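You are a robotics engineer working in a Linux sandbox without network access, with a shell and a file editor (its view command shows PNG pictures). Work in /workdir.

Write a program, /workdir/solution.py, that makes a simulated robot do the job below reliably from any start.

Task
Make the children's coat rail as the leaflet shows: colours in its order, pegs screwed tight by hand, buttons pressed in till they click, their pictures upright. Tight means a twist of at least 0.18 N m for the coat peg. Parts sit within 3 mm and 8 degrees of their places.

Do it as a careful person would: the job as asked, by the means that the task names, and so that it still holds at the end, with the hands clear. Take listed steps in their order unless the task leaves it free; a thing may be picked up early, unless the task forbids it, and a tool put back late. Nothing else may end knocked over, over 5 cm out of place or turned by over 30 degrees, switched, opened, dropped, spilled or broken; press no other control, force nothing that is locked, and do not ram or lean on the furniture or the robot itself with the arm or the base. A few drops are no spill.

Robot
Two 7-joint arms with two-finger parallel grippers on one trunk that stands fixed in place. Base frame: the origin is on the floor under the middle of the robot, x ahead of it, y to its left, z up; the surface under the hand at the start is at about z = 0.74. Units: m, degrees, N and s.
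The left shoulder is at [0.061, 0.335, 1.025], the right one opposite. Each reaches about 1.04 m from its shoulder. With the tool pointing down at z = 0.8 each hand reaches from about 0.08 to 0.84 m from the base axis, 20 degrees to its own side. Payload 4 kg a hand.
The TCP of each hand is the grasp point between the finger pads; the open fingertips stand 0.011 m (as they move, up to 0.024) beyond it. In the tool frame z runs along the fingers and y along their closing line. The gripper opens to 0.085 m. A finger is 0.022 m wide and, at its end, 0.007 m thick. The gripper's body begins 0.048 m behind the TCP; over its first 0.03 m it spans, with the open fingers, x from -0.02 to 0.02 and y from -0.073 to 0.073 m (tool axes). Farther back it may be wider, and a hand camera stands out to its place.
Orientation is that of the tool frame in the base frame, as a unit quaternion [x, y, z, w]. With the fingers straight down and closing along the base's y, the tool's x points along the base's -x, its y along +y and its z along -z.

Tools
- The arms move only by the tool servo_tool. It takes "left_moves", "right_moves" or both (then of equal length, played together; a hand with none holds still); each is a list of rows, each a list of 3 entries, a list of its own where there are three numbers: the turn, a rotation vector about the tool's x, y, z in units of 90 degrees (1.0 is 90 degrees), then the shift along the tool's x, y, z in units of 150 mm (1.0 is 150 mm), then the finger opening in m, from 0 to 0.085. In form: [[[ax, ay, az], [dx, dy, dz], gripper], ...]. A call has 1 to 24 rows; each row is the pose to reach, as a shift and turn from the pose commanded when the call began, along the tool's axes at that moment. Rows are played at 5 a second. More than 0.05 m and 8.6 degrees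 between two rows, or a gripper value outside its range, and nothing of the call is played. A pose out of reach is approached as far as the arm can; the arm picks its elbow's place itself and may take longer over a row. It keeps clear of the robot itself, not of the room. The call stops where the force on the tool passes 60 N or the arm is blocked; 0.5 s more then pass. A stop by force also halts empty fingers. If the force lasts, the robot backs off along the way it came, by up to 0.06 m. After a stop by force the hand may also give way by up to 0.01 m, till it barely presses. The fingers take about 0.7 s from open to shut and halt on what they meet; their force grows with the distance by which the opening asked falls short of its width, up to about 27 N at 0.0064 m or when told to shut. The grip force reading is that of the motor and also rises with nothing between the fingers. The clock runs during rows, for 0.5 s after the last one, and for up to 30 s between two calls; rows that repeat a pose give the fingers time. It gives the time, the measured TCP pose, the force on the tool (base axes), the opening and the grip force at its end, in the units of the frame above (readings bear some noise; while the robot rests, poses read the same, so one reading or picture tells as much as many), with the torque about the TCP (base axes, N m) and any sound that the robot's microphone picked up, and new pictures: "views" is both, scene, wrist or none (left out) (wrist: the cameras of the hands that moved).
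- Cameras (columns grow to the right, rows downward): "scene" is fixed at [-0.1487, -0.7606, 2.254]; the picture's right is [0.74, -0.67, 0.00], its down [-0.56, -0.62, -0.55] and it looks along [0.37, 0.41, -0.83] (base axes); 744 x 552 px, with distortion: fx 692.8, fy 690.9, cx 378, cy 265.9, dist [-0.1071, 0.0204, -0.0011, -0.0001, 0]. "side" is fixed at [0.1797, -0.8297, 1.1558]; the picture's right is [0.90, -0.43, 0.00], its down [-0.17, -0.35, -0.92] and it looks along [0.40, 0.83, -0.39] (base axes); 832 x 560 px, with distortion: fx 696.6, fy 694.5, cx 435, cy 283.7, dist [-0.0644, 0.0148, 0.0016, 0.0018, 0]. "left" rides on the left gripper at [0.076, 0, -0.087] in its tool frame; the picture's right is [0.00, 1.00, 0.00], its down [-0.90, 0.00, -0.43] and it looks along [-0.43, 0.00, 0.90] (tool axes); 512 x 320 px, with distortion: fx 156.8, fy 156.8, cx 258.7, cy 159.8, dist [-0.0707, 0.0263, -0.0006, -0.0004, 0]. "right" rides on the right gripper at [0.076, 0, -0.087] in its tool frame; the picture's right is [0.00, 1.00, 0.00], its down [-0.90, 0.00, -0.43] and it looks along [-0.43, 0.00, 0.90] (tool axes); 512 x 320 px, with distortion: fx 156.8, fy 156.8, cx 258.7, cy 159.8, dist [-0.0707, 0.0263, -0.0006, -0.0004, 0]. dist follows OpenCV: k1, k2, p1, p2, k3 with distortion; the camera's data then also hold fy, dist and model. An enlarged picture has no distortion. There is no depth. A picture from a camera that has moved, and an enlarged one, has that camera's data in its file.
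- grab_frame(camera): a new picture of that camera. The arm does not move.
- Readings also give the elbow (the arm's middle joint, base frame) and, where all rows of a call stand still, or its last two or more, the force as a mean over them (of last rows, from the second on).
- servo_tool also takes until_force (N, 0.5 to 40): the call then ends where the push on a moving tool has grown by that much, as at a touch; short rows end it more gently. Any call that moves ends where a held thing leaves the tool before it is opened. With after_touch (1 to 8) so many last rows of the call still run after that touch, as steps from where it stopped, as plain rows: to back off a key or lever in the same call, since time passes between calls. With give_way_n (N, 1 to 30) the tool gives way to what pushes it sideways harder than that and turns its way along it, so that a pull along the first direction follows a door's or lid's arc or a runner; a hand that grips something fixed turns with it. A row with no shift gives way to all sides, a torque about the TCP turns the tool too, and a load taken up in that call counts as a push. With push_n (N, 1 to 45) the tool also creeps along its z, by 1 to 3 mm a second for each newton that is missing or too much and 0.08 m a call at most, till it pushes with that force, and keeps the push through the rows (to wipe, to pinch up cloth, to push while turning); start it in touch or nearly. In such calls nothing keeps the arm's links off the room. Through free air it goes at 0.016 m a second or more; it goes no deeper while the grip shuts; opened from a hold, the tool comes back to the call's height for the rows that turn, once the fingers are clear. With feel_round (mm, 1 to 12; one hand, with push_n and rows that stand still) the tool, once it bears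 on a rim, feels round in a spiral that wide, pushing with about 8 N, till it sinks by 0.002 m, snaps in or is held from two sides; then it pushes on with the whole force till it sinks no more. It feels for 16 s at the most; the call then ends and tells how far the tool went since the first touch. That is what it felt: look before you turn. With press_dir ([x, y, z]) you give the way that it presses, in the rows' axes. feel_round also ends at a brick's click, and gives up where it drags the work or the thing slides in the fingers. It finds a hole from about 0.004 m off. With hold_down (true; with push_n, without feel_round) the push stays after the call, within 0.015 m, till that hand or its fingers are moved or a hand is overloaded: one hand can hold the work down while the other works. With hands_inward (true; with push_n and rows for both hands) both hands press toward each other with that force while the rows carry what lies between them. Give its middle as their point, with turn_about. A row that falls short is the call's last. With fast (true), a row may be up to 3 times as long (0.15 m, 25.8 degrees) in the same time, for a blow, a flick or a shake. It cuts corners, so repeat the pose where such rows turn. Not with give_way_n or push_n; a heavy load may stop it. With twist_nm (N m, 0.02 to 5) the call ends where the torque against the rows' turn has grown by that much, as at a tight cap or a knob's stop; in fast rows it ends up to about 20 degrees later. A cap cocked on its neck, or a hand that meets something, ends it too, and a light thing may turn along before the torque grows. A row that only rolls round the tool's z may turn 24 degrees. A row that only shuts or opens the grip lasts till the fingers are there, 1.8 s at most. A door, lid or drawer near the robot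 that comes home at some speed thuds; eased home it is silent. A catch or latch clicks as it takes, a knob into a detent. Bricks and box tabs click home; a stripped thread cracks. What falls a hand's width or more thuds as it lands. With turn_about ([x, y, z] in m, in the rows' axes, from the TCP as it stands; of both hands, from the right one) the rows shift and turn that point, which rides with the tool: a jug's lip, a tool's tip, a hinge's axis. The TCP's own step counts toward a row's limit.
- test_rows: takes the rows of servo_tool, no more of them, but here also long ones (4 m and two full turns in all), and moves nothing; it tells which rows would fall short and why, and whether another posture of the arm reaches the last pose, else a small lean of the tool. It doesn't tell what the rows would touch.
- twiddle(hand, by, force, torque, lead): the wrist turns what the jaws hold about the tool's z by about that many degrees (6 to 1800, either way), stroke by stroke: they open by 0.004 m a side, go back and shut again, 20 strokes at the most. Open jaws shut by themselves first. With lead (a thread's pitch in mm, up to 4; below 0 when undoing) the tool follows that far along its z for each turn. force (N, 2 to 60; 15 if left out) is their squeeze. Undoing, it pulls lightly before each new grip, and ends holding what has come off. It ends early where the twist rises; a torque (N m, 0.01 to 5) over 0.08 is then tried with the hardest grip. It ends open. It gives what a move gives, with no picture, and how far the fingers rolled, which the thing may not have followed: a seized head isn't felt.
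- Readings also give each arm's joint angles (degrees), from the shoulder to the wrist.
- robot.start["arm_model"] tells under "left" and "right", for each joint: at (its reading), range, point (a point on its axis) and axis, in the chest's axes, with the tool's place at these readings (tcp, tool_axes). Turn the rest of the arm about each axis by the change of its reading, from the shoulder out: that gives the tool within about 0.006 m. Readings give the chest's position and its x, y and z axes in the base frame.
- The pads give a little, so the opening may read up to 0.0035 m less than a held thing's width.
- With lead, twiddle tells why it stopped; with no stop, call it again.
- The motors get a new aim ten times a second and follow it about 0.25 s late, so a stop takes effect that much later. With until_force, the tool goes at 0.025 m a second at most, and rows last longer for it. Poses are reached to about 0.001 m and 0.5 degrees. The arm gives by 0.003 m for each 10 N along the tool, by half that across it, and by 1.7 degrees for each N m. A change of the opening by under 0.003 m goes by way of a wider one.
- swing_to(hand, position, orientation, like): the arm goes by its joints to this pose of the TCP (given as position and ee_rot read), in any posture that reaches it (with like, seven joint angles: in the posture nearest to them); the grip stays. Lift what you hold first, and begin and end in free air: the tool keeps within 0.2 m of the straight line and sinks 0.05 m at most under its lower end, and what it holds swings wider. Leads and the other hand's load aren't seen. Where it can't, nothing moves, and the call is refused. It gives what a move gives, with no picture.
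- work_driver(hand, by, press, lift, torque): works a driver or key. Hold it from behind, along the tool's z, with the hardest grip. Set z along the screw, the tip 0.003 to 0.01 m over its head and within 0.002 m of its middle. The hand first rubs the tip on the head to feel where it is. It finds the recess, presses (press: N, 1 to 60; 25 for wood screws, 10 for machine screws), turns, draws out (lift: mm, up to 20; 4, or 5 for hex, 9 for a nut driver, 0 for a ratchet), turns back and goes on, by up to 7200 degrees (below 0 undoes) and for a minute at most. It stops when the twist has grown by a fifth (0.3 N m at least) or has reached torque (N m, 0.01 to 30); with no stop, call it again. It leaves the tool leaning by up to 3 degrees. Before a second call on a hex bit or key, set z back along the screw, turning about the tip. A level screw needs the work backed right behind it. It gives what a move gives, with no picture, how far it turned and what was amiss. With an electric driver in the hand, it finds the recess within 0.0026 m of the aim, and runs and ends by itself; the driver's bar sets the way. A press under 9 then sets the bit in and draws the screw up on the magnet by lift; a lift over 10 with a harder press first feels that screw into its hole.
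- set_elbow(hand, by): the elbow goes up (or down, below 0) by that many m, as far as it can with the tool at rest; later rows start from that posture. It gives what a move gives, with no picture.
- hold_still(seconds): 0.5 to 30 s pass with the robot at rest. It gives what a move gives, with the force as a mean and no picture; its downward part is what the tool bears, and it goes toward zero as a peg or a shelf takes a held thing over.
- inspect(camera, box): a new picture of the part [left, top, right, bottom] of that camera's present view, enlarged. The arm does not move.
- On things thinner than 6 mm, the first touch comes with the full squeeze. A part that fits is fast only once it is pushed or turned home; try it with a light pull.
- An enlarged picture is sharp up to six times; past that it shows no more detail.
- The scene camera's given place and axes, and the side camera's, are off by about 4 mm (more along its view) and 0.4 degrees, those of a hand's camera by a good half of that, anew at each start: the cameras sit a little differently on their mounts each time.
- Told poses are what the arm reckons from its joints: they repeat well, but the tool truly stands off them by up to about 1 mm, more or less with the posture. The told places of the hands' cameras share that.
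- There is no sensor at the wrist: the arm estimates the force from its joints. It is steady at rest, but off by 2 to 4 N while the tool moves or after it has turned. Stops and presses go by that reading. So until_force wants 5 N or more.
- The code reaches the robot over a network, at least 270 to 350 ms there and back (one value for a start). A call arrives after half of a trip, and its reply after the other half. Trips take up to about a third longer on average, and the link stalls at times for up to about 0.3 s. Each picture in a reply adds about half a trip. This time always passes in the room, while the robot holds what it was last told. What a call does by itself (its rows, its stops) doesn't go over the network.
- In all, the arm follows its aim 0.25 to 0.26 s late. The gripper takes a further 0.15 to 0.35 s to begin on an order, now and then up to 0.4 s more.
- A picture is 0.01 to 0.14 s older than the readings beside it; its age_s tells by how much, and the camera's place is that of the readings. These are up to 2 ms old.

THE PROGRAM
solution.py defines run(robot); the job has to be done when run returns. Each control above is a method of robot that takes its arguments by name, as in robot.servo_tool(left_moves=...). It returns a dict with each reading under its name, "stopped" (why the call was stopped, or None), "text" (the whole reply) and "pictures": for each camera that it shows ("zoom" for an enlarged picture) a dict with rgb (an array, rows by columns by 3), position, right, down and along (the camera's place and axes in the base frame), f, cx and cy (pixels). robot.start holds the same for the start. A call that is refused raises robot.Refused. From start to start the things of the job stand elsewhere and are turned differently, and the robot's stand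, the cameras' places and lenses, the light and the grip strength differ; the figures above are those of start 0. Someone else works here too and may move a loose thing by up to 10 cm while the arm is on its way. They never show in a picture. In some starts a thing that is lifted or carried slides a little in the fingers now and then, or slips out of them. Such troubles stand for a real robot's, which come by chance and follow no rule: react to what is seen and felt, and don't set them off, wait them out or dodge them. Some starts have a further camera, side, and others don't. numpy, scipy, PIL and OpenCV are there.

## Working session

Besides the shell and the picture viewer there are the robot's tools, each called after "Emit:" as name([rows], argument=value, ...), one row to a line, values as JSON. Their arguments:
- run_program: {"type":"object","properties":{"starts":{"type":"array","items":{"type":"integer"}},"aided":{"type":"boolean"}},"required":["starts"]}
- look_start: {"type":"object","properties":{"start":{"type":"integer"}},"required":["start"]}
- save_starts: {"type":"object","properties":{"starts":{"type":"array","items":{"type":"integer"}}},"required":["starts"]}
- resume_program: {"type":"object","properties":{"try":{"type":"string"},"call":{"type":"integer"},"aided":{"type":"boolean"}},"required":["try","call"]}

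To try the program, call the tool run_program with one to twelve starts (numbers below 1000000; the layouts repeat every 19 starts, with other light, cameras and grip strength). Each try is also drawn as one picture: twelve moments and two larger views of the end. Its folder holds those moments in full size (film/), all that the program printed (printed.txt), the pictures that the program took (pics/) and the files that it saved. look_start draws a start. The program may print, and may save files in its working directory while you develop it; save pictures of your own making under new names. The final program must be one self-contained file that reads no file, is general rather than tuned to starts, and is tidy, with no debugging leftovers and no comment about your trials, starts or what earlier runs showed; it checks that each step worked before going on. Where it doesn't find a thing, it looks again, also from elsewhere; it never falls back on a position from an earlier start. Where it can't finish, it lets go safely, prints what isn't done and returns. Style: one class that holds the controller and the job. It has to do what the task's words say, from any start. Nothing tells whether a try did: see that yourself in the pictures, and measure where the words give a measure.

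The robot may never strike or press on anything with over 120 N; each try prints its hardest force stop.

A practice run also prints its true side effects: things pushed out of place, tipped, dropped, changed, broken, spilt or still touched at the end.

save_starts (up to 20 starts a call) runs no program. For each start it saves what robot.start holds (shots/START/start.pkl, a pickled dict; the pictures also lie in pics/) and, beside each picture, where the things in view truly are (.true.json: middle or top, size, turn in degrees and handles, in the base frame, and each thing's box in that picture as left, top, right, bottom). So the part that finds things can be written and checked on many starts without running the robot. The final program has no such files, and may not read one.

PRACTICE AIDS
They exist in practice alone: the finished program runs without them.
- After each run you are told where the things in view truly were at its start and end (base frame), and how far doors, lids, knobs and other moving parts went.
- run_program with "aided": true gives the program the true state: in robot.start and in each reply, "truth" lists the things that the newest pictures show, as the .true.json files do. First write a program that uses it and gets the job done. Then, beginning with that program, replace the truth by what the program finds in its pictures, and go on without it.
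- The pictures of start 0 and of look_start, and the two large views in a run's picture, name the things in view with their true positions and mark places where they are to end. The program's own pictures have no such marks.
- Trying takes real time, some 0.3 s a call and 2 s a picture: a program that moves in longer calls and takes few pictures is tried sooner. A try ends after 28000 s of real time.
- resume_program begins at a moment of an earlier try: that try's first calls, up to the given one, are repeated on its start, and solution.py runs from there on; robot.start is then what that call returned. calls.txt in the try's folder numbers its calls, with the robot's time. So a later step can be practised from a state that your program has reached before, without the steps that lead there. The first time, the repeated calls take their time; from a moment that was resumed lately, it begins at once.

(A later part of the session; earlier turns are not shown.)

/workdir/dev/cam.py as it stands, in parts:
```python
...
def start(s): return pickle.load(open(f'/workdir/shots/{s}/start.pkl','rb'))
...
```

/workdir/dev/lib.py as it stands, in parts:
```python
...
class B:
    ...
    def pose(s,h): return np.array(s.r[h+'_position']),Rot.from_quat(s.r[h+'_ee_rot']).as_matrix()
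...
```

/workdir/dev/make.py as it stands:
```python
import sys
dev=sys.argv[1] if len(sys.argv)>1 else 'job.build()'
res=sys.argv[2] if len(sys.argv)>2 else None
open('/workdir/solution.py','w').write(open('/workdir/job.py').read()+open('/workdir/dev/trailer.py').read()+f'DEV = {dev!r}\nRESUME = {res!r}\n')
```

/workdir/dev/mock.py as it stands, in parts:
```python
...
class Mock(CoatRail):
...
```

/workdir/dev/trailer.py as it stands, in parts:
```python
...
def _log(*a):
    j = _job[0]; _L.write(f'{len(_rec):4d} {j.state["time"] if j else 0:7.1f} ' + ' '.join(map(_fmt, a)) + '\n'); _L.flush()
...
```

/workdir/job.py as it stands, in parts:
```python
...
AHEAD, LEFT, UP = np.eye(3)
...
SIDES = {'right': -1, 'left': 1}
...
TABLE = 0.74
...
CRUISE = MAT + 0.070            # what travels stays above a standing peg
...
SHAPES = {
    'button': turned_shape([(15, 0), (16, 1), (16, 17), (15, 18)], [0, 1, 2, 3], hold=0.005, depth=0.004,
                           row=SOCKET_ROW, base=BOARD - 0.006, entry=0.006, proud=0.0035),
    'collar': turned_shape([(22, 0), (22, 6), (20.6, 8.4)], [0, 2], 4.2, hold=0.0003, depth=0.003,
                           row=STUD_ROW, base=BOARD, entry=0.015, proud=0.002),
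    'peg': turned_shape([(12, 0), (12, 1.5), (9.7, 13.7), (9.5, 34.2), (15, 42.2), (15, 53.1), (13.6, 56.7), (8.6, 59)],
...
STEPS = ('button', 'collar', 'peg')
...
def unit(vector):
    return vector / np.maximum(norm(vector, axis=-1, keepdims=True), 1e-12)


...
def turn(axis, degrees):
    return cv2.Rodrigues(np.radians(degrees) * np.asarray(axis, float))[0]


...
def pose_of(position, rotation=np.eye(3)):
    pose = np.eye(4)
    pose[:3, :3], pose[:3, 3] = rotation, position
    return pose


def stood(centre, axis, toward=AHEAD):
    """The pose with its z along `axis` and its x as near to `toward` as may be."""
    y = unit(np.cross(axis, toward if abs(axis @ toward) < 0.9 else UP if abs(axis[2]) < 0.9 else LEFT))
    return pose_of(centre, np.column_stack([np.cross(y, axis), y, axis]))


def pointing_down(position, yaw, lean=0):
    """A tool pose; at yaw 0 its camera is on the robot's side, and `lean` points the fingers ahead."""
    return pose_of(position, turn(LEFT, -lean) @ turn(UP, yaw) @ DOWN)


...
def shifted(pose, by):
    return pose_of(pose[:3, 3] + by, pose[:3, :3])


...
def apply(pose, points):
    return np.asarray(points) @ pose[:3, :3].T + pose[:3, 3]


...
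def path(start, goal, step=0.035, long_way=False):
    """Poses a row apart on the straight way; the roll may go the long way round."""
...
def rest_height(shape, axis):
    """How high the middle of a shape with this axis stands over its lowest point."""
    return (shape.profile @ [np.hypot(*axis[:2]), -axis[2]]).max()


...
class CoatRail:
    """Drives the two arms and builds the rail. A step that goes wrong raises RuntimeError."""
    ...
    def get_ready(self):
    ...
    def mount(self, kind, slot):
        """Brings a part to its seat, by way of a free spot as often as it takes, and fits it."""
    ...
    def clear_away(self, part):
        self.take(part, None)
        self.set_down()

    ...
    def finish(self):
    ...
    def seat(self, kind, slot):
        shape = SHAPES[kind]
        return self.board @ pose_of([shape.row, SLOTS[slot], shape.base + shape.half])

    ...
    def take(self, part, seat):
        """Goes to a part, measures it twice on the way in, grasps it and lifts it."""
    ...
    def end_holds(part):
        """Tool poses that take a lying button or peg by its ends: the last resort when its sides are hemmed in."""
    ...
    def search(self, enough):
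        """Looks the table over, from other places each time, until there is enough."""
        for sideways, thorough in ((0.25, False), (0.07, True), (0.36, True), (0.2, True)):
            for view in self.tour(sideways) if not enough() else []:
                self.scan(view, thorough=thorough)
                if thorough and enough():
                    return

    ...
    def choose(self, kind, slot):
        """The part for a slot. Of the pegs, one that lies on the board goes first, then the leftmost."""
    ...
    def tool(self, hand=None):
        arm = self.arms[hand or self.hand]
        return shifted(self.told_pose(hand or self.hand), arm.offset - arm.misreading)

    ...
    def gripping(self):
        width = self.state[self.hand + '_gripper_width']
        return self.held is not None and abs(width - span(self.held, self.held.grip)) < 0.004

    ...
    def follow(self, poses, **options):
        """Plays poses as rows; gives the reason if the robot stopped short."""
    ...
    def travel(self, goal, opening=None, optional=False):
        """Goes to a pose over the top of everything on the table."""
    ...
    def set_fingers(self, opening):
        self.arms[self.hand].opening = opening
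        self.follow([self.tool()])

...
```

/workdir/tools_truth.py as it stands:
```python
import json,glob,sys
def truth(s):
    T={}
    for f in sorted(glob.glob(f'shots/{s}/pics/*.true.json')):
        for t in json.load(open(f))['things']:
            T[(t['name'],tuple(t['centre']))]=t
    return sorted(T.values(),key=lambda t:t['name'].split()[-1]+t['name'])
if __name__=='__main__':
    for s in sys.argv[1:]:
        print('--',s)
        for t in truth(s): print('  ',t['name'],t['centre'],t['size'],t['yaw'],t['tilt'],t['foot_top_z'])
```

View /tmp/a.png

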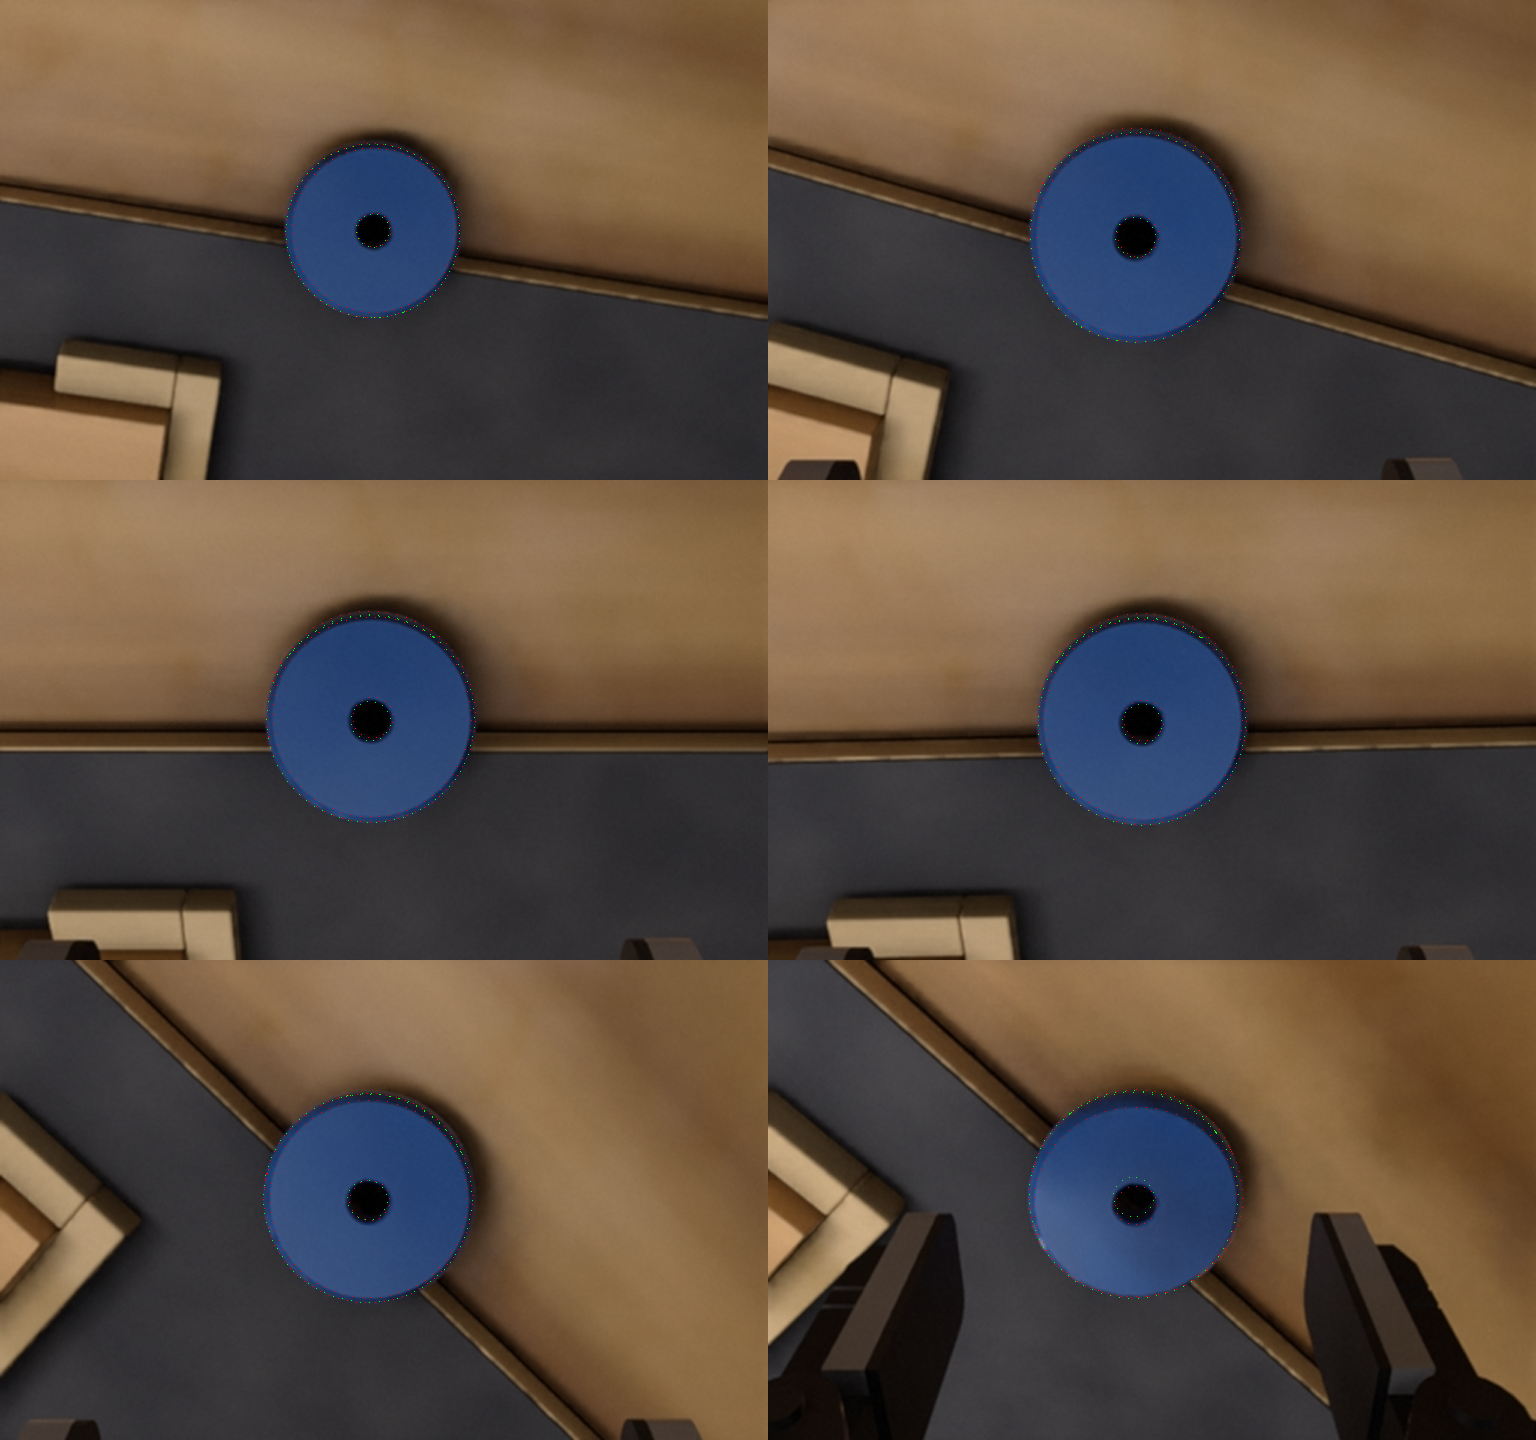

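```bash
cd /workdir; cat > dev/scen5.py <<'E'
import zlib
seed = zlib.crc32(robot.start['pictures']['left']['rgb'].tobytes())
rng = np.random.default_rng(seed)
with_peg = rng.random() < 0.5
force = [False]
_log('SCENARIO', seed, with_peg)
job.get_ready()
dropped = set()
def drop(y, tool, job=job, rng=rng, xs=(-0.075, 0.075)):
    part = job.held
    for _ in range(20):
        way = turn(UP, rng.uniform(0, 360)) @ AHEAD
        spot = np.array([job.board[0, 3] + rng.uniform(*xs), y + rng.uniform(-0.1, 0.1), CRUISE + 0.005 + 2 * SHAPES[part.kind].half + 0.012 + rng.uniform(0, 0.015)])
        goal = pose_of(spot - 0.025 * way, turn(turn(UP, rng.uniform(0, 360)) @ AHEAD, rng.uniform(0, 45)) @ tool[:3, :3])
        if job.travel(goal, optional=True): break
    job.held = None; job.arms[job.hand].opening = 2 * SHAPES[part.kind].radius + 0.012
    job.follow(path(job.tool(), shifted(job.tool(), 0.04 * way), 0.015))
    job.set_fingers(0); job.held = part
    _log('DROPPED', part.colour, part.kind, spot)
def insert(seat, tool, job=job, rng=rng, dropped=dropped, drop=drop, force=force):
    part = job.held; key = (part.kind, round(seat[1, 3], 2))
    if key in dropped or job.state['time'] > 1450:
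        return CoatRail.insert(job, seat, tool)
    dropped.add(key); drop(seat[1, 3], tool); force[0] = rng.random() < 0.5
    raise RuntimeError('test drop')
job.insert = insert
def side_holds(part, job=job, force=force):
    if force[0] and any(True for _ in job.end_holds(part)):
        force[0] = False; _log('FORCED ENDS'); return []
    return CoatRail.side_holds(part)
job.side_holds = side_holds
def recover(job=job):
    part = job.held
    CoatRail.recover(job)
    if part: _log('TRUTH', *[f"{np.round(t['centre'], 3)} tilt {t.get('tilt')}" for t in job.state.get('truth', []) if part.kind in t['name'] and (part.colour or 'coat') in t['name']])
job.recover = recover
for kind in STEPS[:2]:
    for slot in range(5):
        for _ in range(5):
            if (kind, slot) in job.fitted or job.state['time'] > 1750: break
            try:
                job.mount(kind, slot)
            except RuntimeError as trouble:
                if 'test drop' not in str(trouble): print(job.order[slot], kind, trouble)
                job.recover()
        else:
            if (kind, slot) not in job.fitted: print('GAVE UP', job.order[slot], kind)
    if kind == 'button' and with_peg:
        try:
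            peg = job.choose('peg', 0); job.take(peg, None)
            drop(job.board[1, 3], pointing_down([0, 0, 0], 30 * SIDES[job.hand]), xs=(-0.1, 0.1)); job.recover(); job.search(lambda job=job: sum(p.kind == 'peg' for p in job.parts) >= 5)
            for peg in [p for p in job.parts if p.kind == 'peg' and abs(p.pose[2, 2]) < 0.6][:1]:
                force[0] = True; job.clear_away(peg); _log('PEG CLEARED', peg)
                job.clear_away(peg); _log('PEG STOOD', peg)
        except RuntimeError as trouble:
            print('peg test', trouble); job.recover()
job.finish()
E
cat > /tmp/scenmock.py <<'E'
import sys; sys.path.insert(0,'/workdir/dev')
import mock; from mock import *
import job as J
G=dict(vars(J)); G['_log']=lambda *a:print('LOG',*[str(x)[:40] for x in a])
for n in (0,3,5):
    m=Mock(n); m.state['time']=0
    def rec(self):
        part=self.held
        if part and not self.gripping():
            self.held=None; c=apply(self.board,[-0.16,0.1,0]); ax=unit(np.array([0.3,1,0.05])); c[2]=TABLE+rest_height(SHAPES[part.kind],ax if part.kind!='collar' else UP)
            part.pose=stood(c,ax if part.kind!='collar' else UP); self.parts.append(part)
    class CR(CoatRail):
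        recover=rec
        insert=Mock.insert
    G['CoatRail']=CR
    _sf=m.set_fingers
    def sf(o,m=m,_sf=_sf):
        _sf(o)
        if o==0 and sys._getframe(1).f_code.co_name=='drop': m.state[m.hand+'_gripper_width']=0.0
    m.set_fingers=sf
    exec(open('dev/scen5.py').read(),G,{'job':m,'robot':m.robot})
    print(n,sorted(m.fitted),[e[2] for e in m.events if e[0]=='pick' and e[2] and 'END' in e[2]])
E
timeout 250 python3 /tmp/scenmock.py 2>&1 | grep -v "DROPPED\|TRUTH" | cut -c1-250
```

```text
(no output)
```

```bash
cd /workdir; timeout 100 python3 -u -X faulthandler -c "
import faulthandler; faulthandler.dump_traceback_later(60,exit=True)
exec(open('/tmp/scenmock.py').read())" 2>&1 | cut -c1-200 | tail -40
```

```text
LOG DROPPED yellow collar [0.592 0.134 0.849]
LOG TRUTH
LOG DROPPED green collar [ 0.513 -0.039  0.855]
LOG TRUTH
LOG DROPPED blue collar [ 0.595 -0.132  0.855]
LOG TRUTH
LOG DROPPED purple collar [ 0.559 -0.092  0.849]
LOG TRUTH
Not done (counted from the left): peg 1, peg 2, peg 3, peg 4, peg 5
0 [('button', 0), ('button', 1), ('button', 2), ('button', 3), ('button', 4), ('collar', 0), ('collar', 1), ('collar', 2), ('collar', 3), ('collar', 4)] ['r END lean3 pitch90 yaw-17', 'r END lean3 pit
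LOG SCENARIO 3652810073 False
LOG DROPPED red button [0.597 0.224 0.859]
LOG TRUTH
LOG FORCED ENDS
LOG DROPPED yellow button [0.524 0.047 0.855]
LOG TRUTH
LOG DROPPED green button [ 0.517 -0.063  0.869]
LOG TRUTH
LOG FORCED ENDS
LOG DROPPED blue button [ 0.502 -0.146  0.868]
LOG TRUTH
LOG FORCED ENDS
LOG DROPPED purple button [ 0.513 -0.224  0.86 ]
LOG TRUTH
LOG FORCED ENDS
LOG DROPPED red collar [0.507 0.149 0.857]
LOG TRUTH
Timeout (0:01:00)!
Thread 0x00007fb05b2b0780 (most recent call first):
  File "/workdir/job.py", line 254 in clearance
  File "/workdir/job.py", line 986 in room_to_grasp
  File "/workdir/job.py", line 834 in plan_pick
  File "/workdir/dev/mock.py", line 73 in plan_pick
  File "/workdir/job.py", line 667 in make_way
  File "/workdir/job.py", line 617 in take
  File "/workdir/job.py", line 556 in mount
  File "<string>", line 42 in <module>
  File "<string>", line 21 in <module>
  File "<string>", line 3 in <module>
```

```bash
cd /workdir; python3 dev/make.py "$(cat dev/scen5.py)"; python3 -c "import solution; print(len(solution.DEV))"
```

```text
2958
```

Emit:
run_program(starts=[20,21,23,24,26,27,28,30,31,33,37,38], aided=true)

```text
start 20: the program ran to its end; ended at 1336 s after 825 calls; force stops 0; side effects: none; picture: runs/022_start20/film.png
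truly, at the start (base frame, m): red collar middle [0.473, 0.326, 0.744], turned -115.0 degrees; yellow collar middle [0.501, 0.025, 0.752], turned 14.0 degrees; green collar middle [0.582, 0.268, 0.754], turned 104.0 degrees; blue collar middle [0.752, 0.327, 0.754], turned -64.0 degrees; purple collar middle [0.635, 0.409, 0.744], turned -39.0 degrees; coat peg middle [0.78, 0.149, 0.779], turned -62.0 degrees; red heart button middle [0.716, -0.407, 0.759], turned 100.0 degrees; coat peg middle [0.768, 0.094, 0.779], turned -6.0 degrees; yellow mushroom button middle [0.531, -0.376, 0.759], turned 0.0 degrees; coat peg middle [0.756, -0.107, 0.779], turned 54.0 degrees; green tree button middle [0.624, -0.353, 0.759], turned -5.0 degrees; coat peg middle [0.797, -0.255, 0.779], turned -113.0 degrees; blue boat button middle [0.717, -0.335, 0.759], turned 71.0 degrees; coat peg middle [0.743, -0.275, 0.779], turned -90.0 degrees; purple house button middle [0.554, -0.482, 0.749], turned -58.0 degrees; peg board middle [0.613, -0.065, 0.765], turned -90.0 degrees
truly, at the end (base frame, m): red collar middle [0.59, 0.111, 0.77], turned -106.0 degrees; yellow collar middle [0.59, 0.023, 0.77], turned -11.0 degrees; green collar middle [0.59, -0.065, 0.77], turned -75.0 degrees; blue collar middle [0.59, -0.153, 0.77], turned -111.0 degrees; purple collar middle [0.59, -0.241, 0.77], turned 30.0 degrees; coat peg middle [0.78, 0.149, 0.779], turned -62.0 degrees; red heart button middle [0.642, 0.111, 0.769], turned -90.0 degrees; coat peg middle [0.768, 0.094, 0.779], turned -6.0 degrees; yellow mushroom button middle [0.642, 0.023, 0.769], turned -90.0 degrees; coat peg middle [0.756, -0.107, 0.779], turned 54.0 degrees; green tree button middle [0.642, -0.065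, 0.769], turned -90.0 degrees; coat peg middle [0.797, -0.255, 0.779], turned -113.0 degrees; blue boat button middle [0.642, -0.153, 0.769], turned -90.0 degrees; coat peg middle [0.743, -0.275, 0.779], turned -90.0 degrees; purple house button middle [0.642, -0.241, 0.769], turned -91.0 degrees
yellow button it is not where it was
yellow button it is not where it was
Not done (counted from the left): peg 1, peg 2, peg 3, peg 4, peg 5

start 21: the program ran to its end; ended at 1551 s after 796 calls; force stops 0; side effects: none; picture: runs/022_start21/film.png
truly, at the start (base frame, m): red collar middle [0.723, 0.387, 0.754], turned 51.0 degrees; yellow collar middle [0.622, 0.381, 0.754], turned -127.0 degrees; green collar middle [0.417, 0.153, 0.744], turned -27.0 degrees; blue collar middle [0.681, 0.103, 0.754], turned -18.0 degrees; purple collar middle [0.632, 0.486, 0.744], turned 0.0 degrees; coat peg middle [0.752, 0.254, 0.779], turned -18.0 degrees; red heart button middle [0.644, -0.374, 0.755], turned 149.0 degrees; coat peg middle [0.742, 0.168, 0.779], turned -20.0 degrees; yellow mushroom button middle [0.535, -0.233, 0.759], turned 57.0 degrees; coat peg middle [0.685, -0.073, 0.779], turned 127.0 degrees; green tree button middle [0.605, -0.24, 0.759], turned -99.0 degrees; coat peg middle [0.729, -0.126, 0.779], turned 14.0 degrees; blue boat button middle [0.765, -0.264, 0.756], turned 179.0 degrees; coat peg middle [0.786, -0.206, 0.769], turned 78.0 degrees; purple house button middle [0.572, -0.352, 0.759], turned 23.0 degrees; peg board middle [0.563, 0.035, 0.765], turned -90.0 degrees
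truly, at the end (base frame, m): red collar middle [0.539, 0.212, 0.77], turned -5.0 degrees; yellow collar middle [0.54, 0.123, 0.77], turned 138.0 degrees; green collar middle [0.54, 0.035, 0.77], turned -13.0 degrees; blue collar middle [0.54, -0.053, 0.77], turned -33.0 degrees; purple collar middle [0.54, -0.141, 0.77], turned -15.0 degrees; coat peg middle [0.752, 0.254, 0.779], turned -18.0 degrees; red heart button middle [0.592, 0.211, 0.769], turned -91.0 degrees; coat peg middle [0.742, 0.168, 0.779], turned -20.0 degrees; yellow mushroom button middle [0.592, 0.123, 0.769], turned -88.0 degrees; coat peg middle [0.685, -0.073, 0.779], turned 127.0 degrees; green tree button middle [0.592, 0.035, 0.769], turned -90.0 degrees; coat peg middle [0.729, -0.126, 0.779], turned 14.0 degrees; blue boat button middle [0.592, -0.053, 0.769], turned -89.0 degrees; coat peg middle [0.786, -0.206, 0.769], turned 78.0 degrees; purple house button middle [0.592, -0.141, 0.769], turned -90.0 degrees
yellow button it is not where it was
yellow collar it has slipped out of the fingers
While recovering: the hand did not get through: stopped in row 1 (left hand): the held thing left the tool; the commanded pose is now the measured one
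Not done (counted from the left): peg 1, peg 2, peg 3, peg 4, peg 5

start 23: the program ran to its end; ended at 1156 s after 716 calls; force stops 0; side effects: none; picture: runs/022_start23/film.png
truly, at the start (base frame, m): red collar middle [0.672, 0.138, 0.754], turned 162.0 degrees; yellow collar middle [0.643, 0.349, 0.754], turned 114.0 degrees; green collar middle [0.717, 0.369, 0.754], turned 65.0 degrees; blue collar middle [0.678, 0.009, 0.754], turned -154.0 degrees; purple collar middle [0.449, 0.251, 0.751], turned -135.0 degrees; coat peg middle [0.737, 0.254, 0.779], turned 75.0 degrees; red heart button middle [0.611, -0.413, 0.759], turned 53.0 degrees; coat peg middle [0.744, 0.083, 0.779], turned -163.0 degrees; yellow mushroom button middle [0.538, -0.34, 0.759], turned -161.0 degrees; coat peg middle [0.658, -0.097, 0.779], turned -31.0 degrees; green tree button middle [0.593, -0.3, 0.759], turned -80.0 degrees; coat peg middle [0.728, -0.165, 0.779], turned -74.0 degrees; blue boat button middle [0.718, -0.306, 0.759], turned -27.0 degrees; coat peg middle [0.692, -0.249, 0.779], turned -179.0 degrees; purple house button middle [0.528, -0.39, 0.759], turned 178.0 degrees; peg board middle [0.563, -0.015, 0.765], turned -90.0 degrees
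truly, at the end (base frame, m): red collar middle [0.54, 0.161, 0.77], turned 71.0 degrees; yellow collar middle [0.54, 0.073, 0.77], turned -177.0 degrees; green collar middle [0.54, -0.015, 0.77], turned 60.0 degrees; blue collar middle [0.54, -0.102, 0.77], turned -174.0 degrees; purple collar middle [0.54, -0.191, 0.77], turned 15.0 degrees; coat peg middle [0.737, 0.254, 0.779], turned 75.0 degrees; red heart button middle [0.592, 0.161, 0.769], turned -90.0 degrees; coat peg middle [0.744, 0.083, 0.779], turned -163.0 degrees; yellow mushroom button middle [0.592, 0.073, 0.769], turned -90.0 degrees; coat peg middle [0.658, -0.097, 0.779], turned -31.0 degrees; green tree button middle [0.592, -0.015, 0.769], turned -89.0 degrees; coat peg middle [0.728, -0.165, 0.779], turned -74.0 degrees; blue boat button middle [0.592, -0.103, 0.769], turned -90.0 degrees; coat peg middle [0.692, -0.249, 0.779], turned -179.0 degrees; purple house button middle [0.592, -0.191, 0.769], turned -91.0 degrees
red collar it is not where it was
Not done (counted from the left): peg 1, peg 2, peg 3, peg 4, peg 5

start 24: the program ran to its end; ended at 1460 s after 853 calls; force stops 0; side effects: none; picture: runs/022_start24/film.png
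truly, at the start (base frame, m): red collar middle [0.533, 0.363, 0.754], turned -65.0 degrees; yellow collar middle [0.741, 0.334, 0.754], turned -55.0 degrees; green collar middle [0.605, 0.395, 0.754], turned -5.0 degrees; blue collar middle [0.452, 0.468, 0.744], turned -108.0 degrees; purple collar middle [0.678, 0.434, 0.754], turned -136.0 degrees; coat peg middle [0.776, 0.241, 0.779], turned 0.0 degrees; red heart button middle [0.674, -0.344, 0.759], turned -148.0 degrees; coat peg middle [0.769, 0.19, 0.779], turned 56.0 degrees; yellow mushroom button middle [0.512, -0.191, 0.759], turned -142.0 degrees; coat peg middle [0.704, -0.032, 0.779], turned -17.0 degrees; green tree button middle [0.643, -0.25, 0.759], turned -80.0 degrees; coat peg middle [0.728, -0.122, 0.779], turned 1.0 degrees; blue boat button middle [0.718, -0.25, 0.759], turned -50.0 degrees; coat peg middle [0.743, -0.175, 0.779], turned -90.0 degrees; purple house button middle [0.497, -0.27, 0.754], turned 165.0 degrees; peg board middle [0.613, 0.035, 0.765], turned -90.0 degrees
truly, at the end (base frame, m): red collar middle [0.59, 0.211, 0.77], turned -45.0 degrees; yellow collar middle [0.59, 0.123, 0.77], turned -58.0 degrees; green collar middle [0.59, 0.034, 0.77], turned -2.0 degrees; blue collar middle [0.59, -0.053, 0.77], turned -96.0 degrees; purple collar middle [0.59, -0.141, 0.77], turned -114.0 degrees; coat peg middle [0.438, -0.001, 0.769], turned -13.0 degrees; red heart button middle [0.642, 0.211, 0.769], turned -91.0 degrees; coat peg middle [0.769, 0.19, 0.779], turned 56.0 degrees; yellow mushroom button middle [0.642, 0.123, 0.769], turned -90.0 degrees; coat peg middle [0.704, -0.032, 0.779], turned -17.0 degrees; green tree button middle [0.642, 0.035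, 0.769], turned -90.0 degrees; coat peg middle [0.728, -0.122, 0.779], turned 1.0 degrees; blue boat button middle [0.642, -0.053, 0.769], turned -90.0 degrees; coat peg middle [0.743, -0.175, 0.779], turned -90.0 degrees; purple house button middle [0.642, -0.141, 0.769], turned -91.0 degrees
While recovering: the hand did not get through: it fell short
Not done (counted from the left): peg 1, peg 2, peg 3, peg 4, peg 5

start 26: the program ran to its end; ended at 2338 s after 1019 calls; force stops 0; side effects: none; picture: runs/022_start26/film.png
truly, at the start (base frame, m): red collar middle [0.677, 0.287, 0.754], turned 122.0 degrees; yellow collar middle [0.727, 0.078, 0.754], turned -150.0 degrees; green collar middle [0.409, 0.045, 0.744], turned 6.0 degrees; blue collar middle [0.476, 0.403, 0.754], turned 81.0 degrees; purple collar middle [0.757, 0.475, 0.744], turned 92.0 degrees; coat peg middle [0.746, 0.218, 0.779], turned 24.0 degrees; red heart button middle [0.633, -0.325, 0.759], turned -65.0 degrees; coat peg middle [0.656, 0.078, 0.779], turned 170.0 degrees; yellow mushroom button middle [0.518, -0.25, 0.759], turned -125.0 degrees; coat peg middle [0.665, 0.006, 0.779], turned 18.0 degrees; green tree button middle [0.593, -0.25, 0.759], turned -80.0 degrees; coat peg middle [0.653, -0.087, 0.779], turned 94.0 degrees; blue boat button middle [0.779, -0.223, 0.749], turned -119.0 degrees; coat peg middle [0.757, -0.115, 0.779], turned 62.0 degrees; purple house button middle [0.553, -0.325, 0.759], turned -110.0 degrees; peg board middle [0.563, 0.035, 0.765], turned -90.0 degrees
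truly, at the end (base frame, m): red collar middle [0.581, 0.196, 0.78], turned 70.0 degrees; yellow collar middle [0.727, 0.078, 0.754], turned -150.0 degrees; green collar middle [0.409, 0.045, 0.744], turned 6.0 degrees; blue collar middle [0.476, 0.403, 0.754], turned 81.0 degrees; purple collar middle [0.757, 0.475, 0.744], turned 92.0 degrees; coat peg middle [0.339, -0.001, 0.769], turned 88.0 degrees; red heart button middle [0.592, 0.211, 0.769], turned -91.0 degrees; coat peg middle [0.656, 0.078, 0.779], turned 170.0 degrees; yellow mushroom button middle [0.592, 0.123, 0.769], turned -90.0 degrees; coat peg middle [0.388, -0.121, 0.769], turned 18.0 degrees; green tree button middle [0.592, 0.035, 0.769], turned -89.0 degrees; coat peg middle [0.387, 0.179, 0.769], turned 94.0 degrees; blue boat button middle [0.592, -0.053, 0.769], turned -91.0 degrees; coat peg middle [0.757, -0.115, 0.779], turned 62.0 degrees; purple house button middle [0.592, -0.141, 0.769], turned -91.0 degrees
red collar cannot find it
red collar cannot find it
Not done (counted from the left): collar 1, collar 2, collar 3, collar 4, collar 5, peg 1, peg 2, peg 3, peg 4, peg 5

start 27: the program ran to its end; ended at 1502 s after 889 calls; force stops 0; side effects: none; picture: runs/022_start27/film.png
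truly, at the start (base frame, m): red collar middle [0.427, 0.212, 0.744], turned -71.0 degrees; yellow collar middle [0.763, 0.169, 0.754], turned 148.0 degrees; green collar middle [0.47, 0.289, 0.744], turned -128.0 degrees; blue collar middle [0.713, 0.058, 0.754], turned 68.0 degrees; purple collar middle [0.601, 0.465, 0.744], turned -22.0 degrees; coat peg middle [0.771, 0.283, 0.779], turned -160.0 degrees; red heart button middle [0.683, -0.375, 0.759], turned -65.0 degrees; coat peg middle [0.786, 0.095, 0.779], turned -161.0 degrees; yellow mushroom button middle [0.61, -0.341, 0.759], turned 85.0 degrees; coat peg middle [0.8, -0.1, 0.779], turned 114.0 degrees; green tree button middle [0.64, -0.284, 0.759], turned 50.0 degrees; coat peg middle [0.71, -0.119, 0.779], turned -108.0 degrees; blue boat button middle [0.71, -0.315, 0.759], turned 130.0 degrees; coat peg middle [0.72, -0.222, 0.779], turned 62.0 degrees; purple house button middle [0.533, -0.37, 0.759], turned -111.0 degrees; peg board middle [0.613, -0.015, 0.765], turned -90.0 degrees
truly, at the end (base frame, m): red collar middle [0.591, 0.161, 0.77], turned -126.0 degrees; yellow collar middle [0.59, 0.073, 0.77], turned 117.0 degrees; green collar middle [0.59, -0.015, 0.77], turned -106.0 degrees; blue collar middle [0.59, -0.103, 0.77], turned -176.0 degrees; purple collar middle [0.59, -0.19, 0.77], turned -17.0 degrees; coat peg middle [0.771, 0.283, 0.779], turned -160.0 degrees; red heart button middle [0.642, 0.161, 0.769], turned -91.0 degrees; coat peg middle [0.786, 0.095, 0.779], turned -161.0 degrees; yellow mushroom button middle [0.642, 0.073, 0.769], turned -90.0 degrees; coat peg middle [0.8, -0.1, 0.779], turned 114.0 degrees; green tree button middle [0.642, -0.015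, 0.769], turned -91.0 degrees; coat peg middle [0.439, 0.002, 0.769], turned -108.0 degrees; blue boat button middle [0.642, -0.103, 0.769], turned -89.0 degrees; coat peg middle [0.72, -0.222, 0.779], turned 62.0 degrees; purple house button middle [0.642, -0.191, 0.769], turned -90.0 degrees
While recovering: found no way there
Not done (counted from the left): peg 1, peg 2, peg 3, peg 4, peg 5

start 28: the program ran to its end; ended at 1292 s after 741 calls; force stops 0; side effects: none; picture: runs/022_start28/film.png
truly, at the start (base frame, m): red collar middle [0.38, 0.169, 0.744], turned -112.0 degrees; yellow collar middle [0.509, 0.522, 0.744], turned 81.0 degrees; green collar middle [0.414, 0.04, 0.744], turned 130.0 degrees; blue collar middle [0.449, 0.304, 0.751], turned 11.0 degrees; purple collar middle [0.667, 0.474, 0.744], turned -88.0 degrees; coat peg middle [0.655, 0.236, 0.779], turned 133.0 degrees; red heart button middle [0.633, -0.325, 0.759], turned -65.0 degrees; coat peg middle [0.659, 0.102, 0.779], turned -43.0 degrees; yellow mushroom button middle [0.471, -0.259, 0.759], turned 165.0 degrees; coat peg middle [0.664, -0.005, 0.779], turned -67.0 degrees; green tree button middle [0.593, -0.25, 0.759], turned -80.0 degrees; coat peg middle [0.657, -0.085, 0.779], turned 114.0 degrees; blue boat button middle [0.741, -0.253, 0.759], turned 150.0 degrees; coat peg middle [0.671, -0.151, 0.779], turned -57.0 degrees; purple house button middle [0.561, -0.402, 0.749], turned -143.0 degrees; peg board middle [0.563, 0.035, 0.765], turned -90.0 degrees
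truly, at the end (base frame, m): red collar middle [0.54, 0.211, 0.77], turned 166.0 degrees; yellow collar middle [0.54, 0.124, 0.77], turned 2.0 degrees; green collar middle [0.541, 0.036, 0.77], turned 3.0 degrees; blue collar middle [0.54, -0.053, 0.77], turned -9.0 degrees; purple collar middle [0.54, -0.141, 0.77], turned -164.0 degrees; coat peg middle [0.389, 0.179, 0.769], turned 116.0 degrees; red heart button middle [0.592, 0.211, 0.769], turned -90.0 degrees; coat peg middle [0.659, 0.102, 0.779], turned -43.0 degrees; yellow mushroom button middle [0.592, 0.123, 0.769], turned -89.0 degrees; coat peg middle [0.389, -0.12, 0.769], turned -125.0 degrees; green tree button middle [0.592, 0.035, 0.769], turned -90.0 degrees; coat peg middle [0.657, -0.085, 0.779], turned 114.0 degrees; blue boat button middle [0.592, -0.053, 0.769], turned -89.0 degrees; coat peg middle [0.671, -0.151, 0.779], turned -57.0 degrees; purple house button middle [0.592, -0.141, 0.769], turned -90.0 degrees
blue collar it has slipped out of the fingers
Not done (counted from the left): peg 1, peg 2, peg 3, peg 4, peg 5

start 30: the program ran to its end; ended at 1516 s after 838 calls; force stops 0; side effects: none; picture: runs/022_start30/film.png
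truly, at the start (base frame, m): red collar middle [0.523, 0.384, 0.754], turned 91.0 degrees; yellow collar middle [0.784, 0.415, 0.744], turned -124.0 degrees; green collar middle [0.504, 0.255, 0.753], turned -37.0 degrees; blue collar middle [0.514, 0.176, 0.754], turned 5.0 degrees; purple collar middle [0.471, 0.468, 0.744], turned -45.0 degrees; coat peg middle [0.708, 0.29, 0.779], turned 90.0 degrees; red heart button middle [0.683, -0.375, 0.759], turned -65.0 degrees; coat peg middle [0.771, 0.139, 0.779], turned -122.0 degrees; yellow mushroom button middle [0.524, -0.305, 0.759], turned -69.0 degrees; coat peg middle [0.727, -0.076, 0.779], turned 110.0 degrees; green tree button middle [0.658, -0.277, 0.759], turned -8.0 degrees; coat peg middle [0.792, -0.106, 0.779], turned -159.0 degrees; blue boat button middle [0.74, -0.283, 0.759], turned 8.0 degrees; coat peg middle [0.704, -0.225, 0.779], turned -77.0 degrees; purple house button middle [0.519, -0.365, 0.759], turned 107.0 degrees; peg board middle [0.613, -0.015, 0.765], turned -90.0 degrees
truly, at the end (base frame, m): red collar middle [0.59, 0.161, 0.77], turned 89.0 degrees; yellow collar middle [0.59, 0.073, 0.77], turned -63.0 degrees; green collar middle [0.59, -0.015, 0.77], turned -97.0 degrees; blue collar middle [0.59, -0.103, 0.77], turned -84.0 degrees; purple collar middle [0.59, -0.191, 0.77], turned -31.0 degrees; coat peg middle [0.708, 0.29, 0.779], turned 90.0 degrees; red heart button middle [0.642, 0.161, 0.769], turned -90.0 degrees; coat peg middle [0.771, 0.139, 0.779], turned -122.0 degrees; yellow mushroom button middle [0.642, 0.073, 0.769], turned -89.0 degrees; coat peg middle [0.727, -0.076, 0.779], turned 110.0 degrees; green tree button middle [0.642, -0.015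, 0.769], turned -90.0 degrees; coat peg middle [0.792, -0.106, 0.779], turned -159.0 degrees; blue boat button middle [0.642, -0.103, 0.769], turned -89.0 degrees; coat peg middle [0.437, 0.002, 0.769], turned -108.0 degrees; purple house button middle [0.642, -0.191, 0.769], turned -91.0 degrees
purple button it is not where it was
Not done (counted from the left): peg 1, peg 2, peg 3, peg 4, peg 5

start 31: the program ran to its end; ended at 1428 s after 821 calls; force stops 0; side effects: none; picture: runs/022_start31/film.png
truly, at the start (base frame, m): red collar middle [0.613, 0.343, 0.754], turned -160.0 degrees; yellow collar middle [0.504, 0.162, 0.753], turned -162.0 degrees; green collar middle [0.503, 0.258, 0.753], turned 4.0 degrees; blue collar middle [0.621, 0.509, 0.744], turned -142.0 degrees; purple collar middle [0.731, 0.527, 0.744], turned 135.0 degrees; coat peg middle [0.768, 0.167, 0.779], turned -144.0 degrees; red heart button middle [0.699, -0.407, 0.749], turned -37.0 degrees; coat peg middle [0.73, 0.113, 0.779], turned 34.0 degrees; yellow mushroom button middle [0.487, -0.271, 0.749], turned 15.0 degrees; coat peg middle [0.734, -0.003, 0.779], turned 60.0 degrees; green tree button middle [0.655, -0.235, 0.759], turned -115.0 degrees; coat peg middle [0.745, -0.126, 0.779], turned -62.0 degrees; blue boat button middle [0.697, -0.308, 0.759], turned -163.0 degrees; coat peg middle [0.79, -0.217, 0.779], turned -44.0 degrees; purple house button middle [0.57, -0.397, 0.749], turned -41.0 degrees; peg board middle [0.613, 0.035, 0.765], turned -90.0 degrees
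truly, at the end (base frame, m): red collar middle [0.59, 0.212, 0.77], turned 140.0 degrees; yellow collar middle [0.59, 0.124, 0.77], turned 123.0 degrees; green collar middle [0.59, 0.036, 0.77], turned -68.0 degrees; blue collar middle [0.59, -0.052, 0.77], turned -118.0 degrees; purple collar middle [0.59, -0.14, 0.77], turned 164.0 degrees; coat peg middle [0.439, 0.003, 0.769], turned 34.0 degrees; red heart button middle [0.642, 0.211, 0.769], turned -89.0 degrees; coat peg middle [0.73, 0.113, 0.779], turned 34.0 degrees; yellow mushroom button middle [0.642, 0.123, 0.769], turned -89.0 degrees; coat peg middle [0.734, -0.003, 0.779], turned 60.0 degrees; green tree button middle [0.642, 0.035, 0.769], turned -89.0 degrees; coat peg middle [0.745, -0.126, 0.779], turned -62.0 degrees; blue boat button middle [0.642, -0.053, 0.769], turned -91.0 degrees; coat peg middle [0.79, -0.217, 0.779], turned -44.0 degrees; purple house button middle [0.642, -0.141, 0.769], turned -90.0 degrees
purple collar found no way there
Not done (counted from the left): peg 1, peg 2, peg 3, peg 4, peg 5

start 33: the program ran to its end; ended at 2383 s after 820 calls; force stops 0; side effects: pr button1 is still touched; picture: runs/022_start33/film.png
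truly, at the start (base frame, m): red collar middle [0.552, 0.375, 0.744], turned 173.0 degrees; yellow collar middle [0.704, 0.305, 0.754], turned -172.0 degrees; green collar middle [0.675, 0.002, 0.754], turned 105.0 degrees; blue collar middle [0.408, -0.012, 0.744], turned -166.0 degrees; purple collar middle [0.671, 0.24, 0.754], turned -9.0 degrees; coat peg middle [0.752, 0.173, 0.779], turned 136.0 degrees; red heart button middle [0.626, -0.506, 0.749], turned 8.0 degrees; coat peg middle [0.741, 0.054, 0.779], turned 122.0 degrees; yellow mushroom button middle [0.47, -0.325, 0.759], turned 122.0 degrees; coat peg middle [0.657, -0.136, 0.779], turned 82.0 degrees; green tree button middle [0.593, -0.35, 0.759], turned -80.0 degrees; coat peg middle [0.664, -0.271, 0.779], turned 145.0 degrees; blue boat button middle [0.651, -0.369, 0.759], turned 7.0 degrees; coat peg middle [0.778, -0.308, 0.769], turned -110.0 degrees; purple house button middle [0.503, -0.434, 0.759], turned 10.0 degrees; peg board middle [0.563, -0.065, 0.765], turned -90.0 degrees
truly, at the end (base frame, m): red collar middle [0.552, 0.375, 0.744], turned 173.0 degrees; yellow collar middle [0.704, 0.305, 0.754], turned -172.0 degrees; green collar middle [0.675, 0.002, 0.754], turned 105.0 degrees; blue collar middle [0.408, -0.012, 0.744], turned -166.0 degrees; purple collar middle [0.671, 0.24, 0.754], turned -9.0 degrees; coat peg middle [0.579, 0.002, 0.795], turned 178.0 degrees; red heart button middle [0.592, 0.111, 0.769], turned -91.0 degrees; coat peg middle [0.741, 0.054, 0.779], turned 122.0 degrees; yellow mushroom button middle [0.174, -0.079, 0.747], turned 179.0 degrees; coat peg middle [0.657, -0.136, 0.779], turned 82.0 degrees; green tree button middle [0.593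, -0.35, 0.759], turned -80.0 degrees; coat peg middle [0.664, -0.271, 0.779], turned 145.0 degrees; blue boat button middle [0.651, -0.369, 0.759], turned 7.0 degrees; coat peg middle [0.778, -0.308, 0.769], turned -110.0 degrees; purple house button middle [0.503, -0.434, 0.759], turned 10.0 degrees
red button it is not where it was
While recovering: found no way there
yellow button cannot find it
yellow button cannot find it
yellow button cannot find it
Not done (counted from the left): button 2, button 3, button 4, button 5, collar 1, collar 2, collar 3, collar 4, collar 5, peg 1, peg 2, peg 3, peg 4, peg 5

start 37: the program ran to its end; ended at 2151 s after 700 calls; force stops 0; side effects: pr button0 on the floor; picture: runs/022_start37/film.png
truly, at the start (base frame, m): red collar middle [0.661, 0.425, 0.744], turned 127.0 degrees; yellow collar middle [0.789, -0.02, 0.754], turned 99.0 degrees; green collar middle [0.709, 0.255, 0.754], turned 128.0 degrees; blue collar middle [0.53, 0.229, 0.754], turned -69.0 degrees; purple collar middle [0.631, 0.312, 0.754], turned 122.0 degrees; coat peg middle [0.771, 0.153, 0.779], turned -22.0 degrees; red heart button middle [0.664, -0.426, 0.759], turned 104.0 degrees; coat peg middle [0.702, 0.077, 0.779], turned -1.0 degrees; yellow mushroom button middle [0.528, -0.363, 0.759], turned 41.0 degrees; coat peg middle [0.72, -0.111, 0.779], turned 97.0 degrees; green tree button middle [0.643, -0.35, 0.759], turned -80.0 degrees; coat peg middle [0.791, -0.176, 0.779], turned 48.0 degrees; blue boat button middle [0.77, -0.342, 0.759], turned 111.0 degrees; coat peg middle [0.702, -0.264, 0.779], turned 161.0 degrees; purple house button middle [0.627, -0.492, 0.749], turned 84.0 degrees; peg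 board middle [0.613, -0.065, 0.765], turned -90.0 degrees
truly, at the end (base frame, m): red collar middle [0.661, 0.425, 0.744], turned 127.0 degrees; yellow collar middle [0.789, -0.02, 0.754], turned 99.0 degrees; green collar middle [0.709, 0.255, 0.754], turned 128.0 degrees; blue collar middle [0.53, 0.229, 0.754], turned -69.0 degrees; purple collar middle [0.631, 0.312, 0.754], turned 122.0 degrees; coat peg middle [0.438, 0.002, 0.769], turned 133.0 degrees; red heart button middle [0.259, -0.056, 0.016], turned 82.0 degrees; coat peg middle [0.702, 0.077, 0.779], turned -1.0 degrees; yellow mushroom button middle [0.528, -0.363, 0.759], turned 41.0 degrees; coat peg middle [0.72, -0.111, 0.779], turned 97.0 degrees; green tree button middle [0.643, -0.35, 0.759], turned -80.0 degrees; coat peg middle [0.791, -0.176, 0.779], turned 48.0 degrees; blue boat button middle [0.77, -0.342, 0.759], turned 111.0 degrees; coat peg middle [0.702, -0.264, 0.779], turned 161.0 degrees; purple house button middle [0.627, -0.492, 0.749], turned 84.0 degrees
red button cannot find it
red button cannot find it
red button cannot find it
Not done (counted from the left): button 1, button 2, button 3, button 4, button 5, collar 1, collar 2, collar 3, collar 4, collar 5, peg 1, peg 2, peg 3, peg 4, peg 5

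start 38: the program ran to its end; ended at 2088 s after 665 calls; force stops 0; side effects: pr button2 on the floor; picture: runs/022_start38/film.png
truly, at the start (base frame, m): red collar middle [0.582, 0.257, 0.754], turned 179.0 degrees; yellow collar middle [0.675, 0.232, 0.754], turned -102.0 degrees; green collar middle [0.732, 0.034, 0.754], turned -91.0 degrees; blue collar middle [0.663, 0.065, 0.754], turned -2.0 degrees; purple collar middle [0.678, 0.392, 0.752], turned -179.0 degrees; coat peg middle [0.736, 0.229, 0.779], turned 57.0 degrees; red heart button middle [0.615, -0.353, 0.759], turned 172.0 degrees; coat peg middle [0.664, 0.13, 0.779], turned 110.0 degrees; yellow mushroom button middle [0.428, -0.308, 0.749], turned -27.0 degrees; coat peg middle [0.661, -0.054, 0.779], turned 94.0 degrees; green tree button middle [0.593, -0.3, 0.759], turned -80.0 degrees; coat peg middle [0.734, -0.171, 0.779], turned -120.0 degrees; blue boat button middle [0.662, -0.281, 0.759], turned 125.0 degrees; coat peg middle [0.655, -0.215, 0.779], turned 12.0 degrees; purple house button middle [0.477, -0.434, 0.756], turned 5.0 degrees; peg board middle [0.563, -0.015, 0.765], turned -90.0 degrees
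truly, at the end (base frame, m): red collar middle [0.582, 0.257, 0.754], turned 179.0 degrees; yellow collar middle [0.675, 0.232, 0.754], turned -102.0 degrees; green collar middle [0.732, 0.034, 0.754], turned -91.0 degrees; blue collar middle [0.663, 0.065, 0.754], turned -2.0 degrees; purple collar middle [0.678, 0.392, 0.752], turned -179.0 degrees; coat peg middle [0.736, 0.229, 0.779], turned 57.0 degrees; red heart button middle [0.592, 0.161, 0.769], turned -91.0 degrees; coat peg middle [0.664, 0.13, 0.779], turned 110.0 degrees; yellow mushroom button middle [0.592, 0.073, 0.769], turned -89.0 degrees; coat peg middle [0.661, -0.054, 0.779], turned 94.0 degrees; green tree button middle [0.533, -0.885, 0.016], turned -4.0 degrees; coat peg middle [0.734, -0.171, 0.779], turned -120.0 degrees; blue boat button middle [0.662, -0.281, 0.759], turned 125.0 degrees; coat peg middle [0.655, -0.215, 0.779], turned 12.0 degrees; purple house button middle [0.477, -0.434, 0.756], turned 5.0 degrees
green button cannot find it
green button cannot find it
green button cannot find it
Not done (counted from the left): button 3, button 4, button 5, collar 1, collar 2, collar 3, collar 4, collar 5, peg 1, peg 2, peg 3, peg 4, peg 5
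```

```bash
cd /workdir; cp job.py solution.py; for s in 20 21 23 24 26 27 28 30 31 33 37 38; do echo "== $s"; grep -h "RAISED\|FORCED\|PEG \|Traceback" runs/022_start$s/log.txt | grep -v "test drop" | sed -E 's/ +/ /g' | cut -c1-150; done
```

```text
== 20
 219 307.8 close_in RAISED it is not where it was
 219 307.8 mount RAISED it is not where it was
 269 381.2 close_in RAISED it is not where it was
 269 381.2 mount RAISED it is not where it was
== 21
 241 364.6 close_in RAISED it is not where it was
 241 364.6 mount RAISED it is not where it was
 585 946.4 mount RAISED it has slipped out of the fingers
== 23
 323 500.6 FORCED ENDS
 459 716.3 close_in RAISED it is not where it was
 459 716.3 mount RAISED it is not where it was
== 24
== 26
 325 517.0 FORCED ENDS
 573 962.0 FORCED ENDS
 588 996.9 PEG CLEARED [None peg <[339. 0.2 753.9] z[0. 1. 0.01] b-0.1>]
 606 1035.4 PEG STOOD [None peg <[338.9 -0.5 769. ] z[ 0. -0. 1.] b67.6>]
 826 1675.3 mount RAISED cannot find it
1018 2308.6 mount RAISED cannot find it
== 27
 187 273.7 FORCED ENDS
== 28
 613 1057.3 mount RAISED it has slipped out of the fingers
== 30
 307 479.9 FORCED ENDS
 456 750.8 study RAISED it is not where it was
 456 750.8 mount RAISED it is not where it was
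== 31
 167 230.1 FORCED ENDS
 410 641.0 FORCED ENDS
 493 812.0 FORCED ENDS
 508 846.1 PEG CLEARED [None peg <[437.5 -0.2 754.1] z[ 0.01 -1. 0. ] b90.1>]
 527 883.5 PEG STOOD [None peg <[439.9 -1.2 769.5] z[-0.01 0.01 1. ] b135.3>]
 760 1323.0 close_in RAISED found no way there
 760 1323.0 mount RAISED found no way there
== 33
 204 302.5 close_in RAISED it is not where it was
 204 302.5 mount RAISED it is not where it was
 465 1095.5 mount RAISED cannot find it
 622 1679.9 mount RAISED cannot find it
 797 2297.3 mount RAISED cannot find it
== 37
 326 823.5 mount RAISED cannot find it
 483 1405.9 mount RAISED cannot find it
 645 1997.7 mount RAISED cannot find it
 665 2071.2 FORCED ENDS
 679 2105.3 PEG CLEARED [None peg <[436.9 0.1 758.3] z[ 0.01 -1. 0.01] b-179.6>]
 698 2145.6 PEG STOOD [None peg <[437.6 -1.1 770. ] z[-0.01 0.01 1. ] b-142.9>]
== 38
 390 919.6 mount RAISED cannot find it
 527 1491.3 mount RAISED cannot find it
 664 2062.2 mount RAISED cannot find it
```

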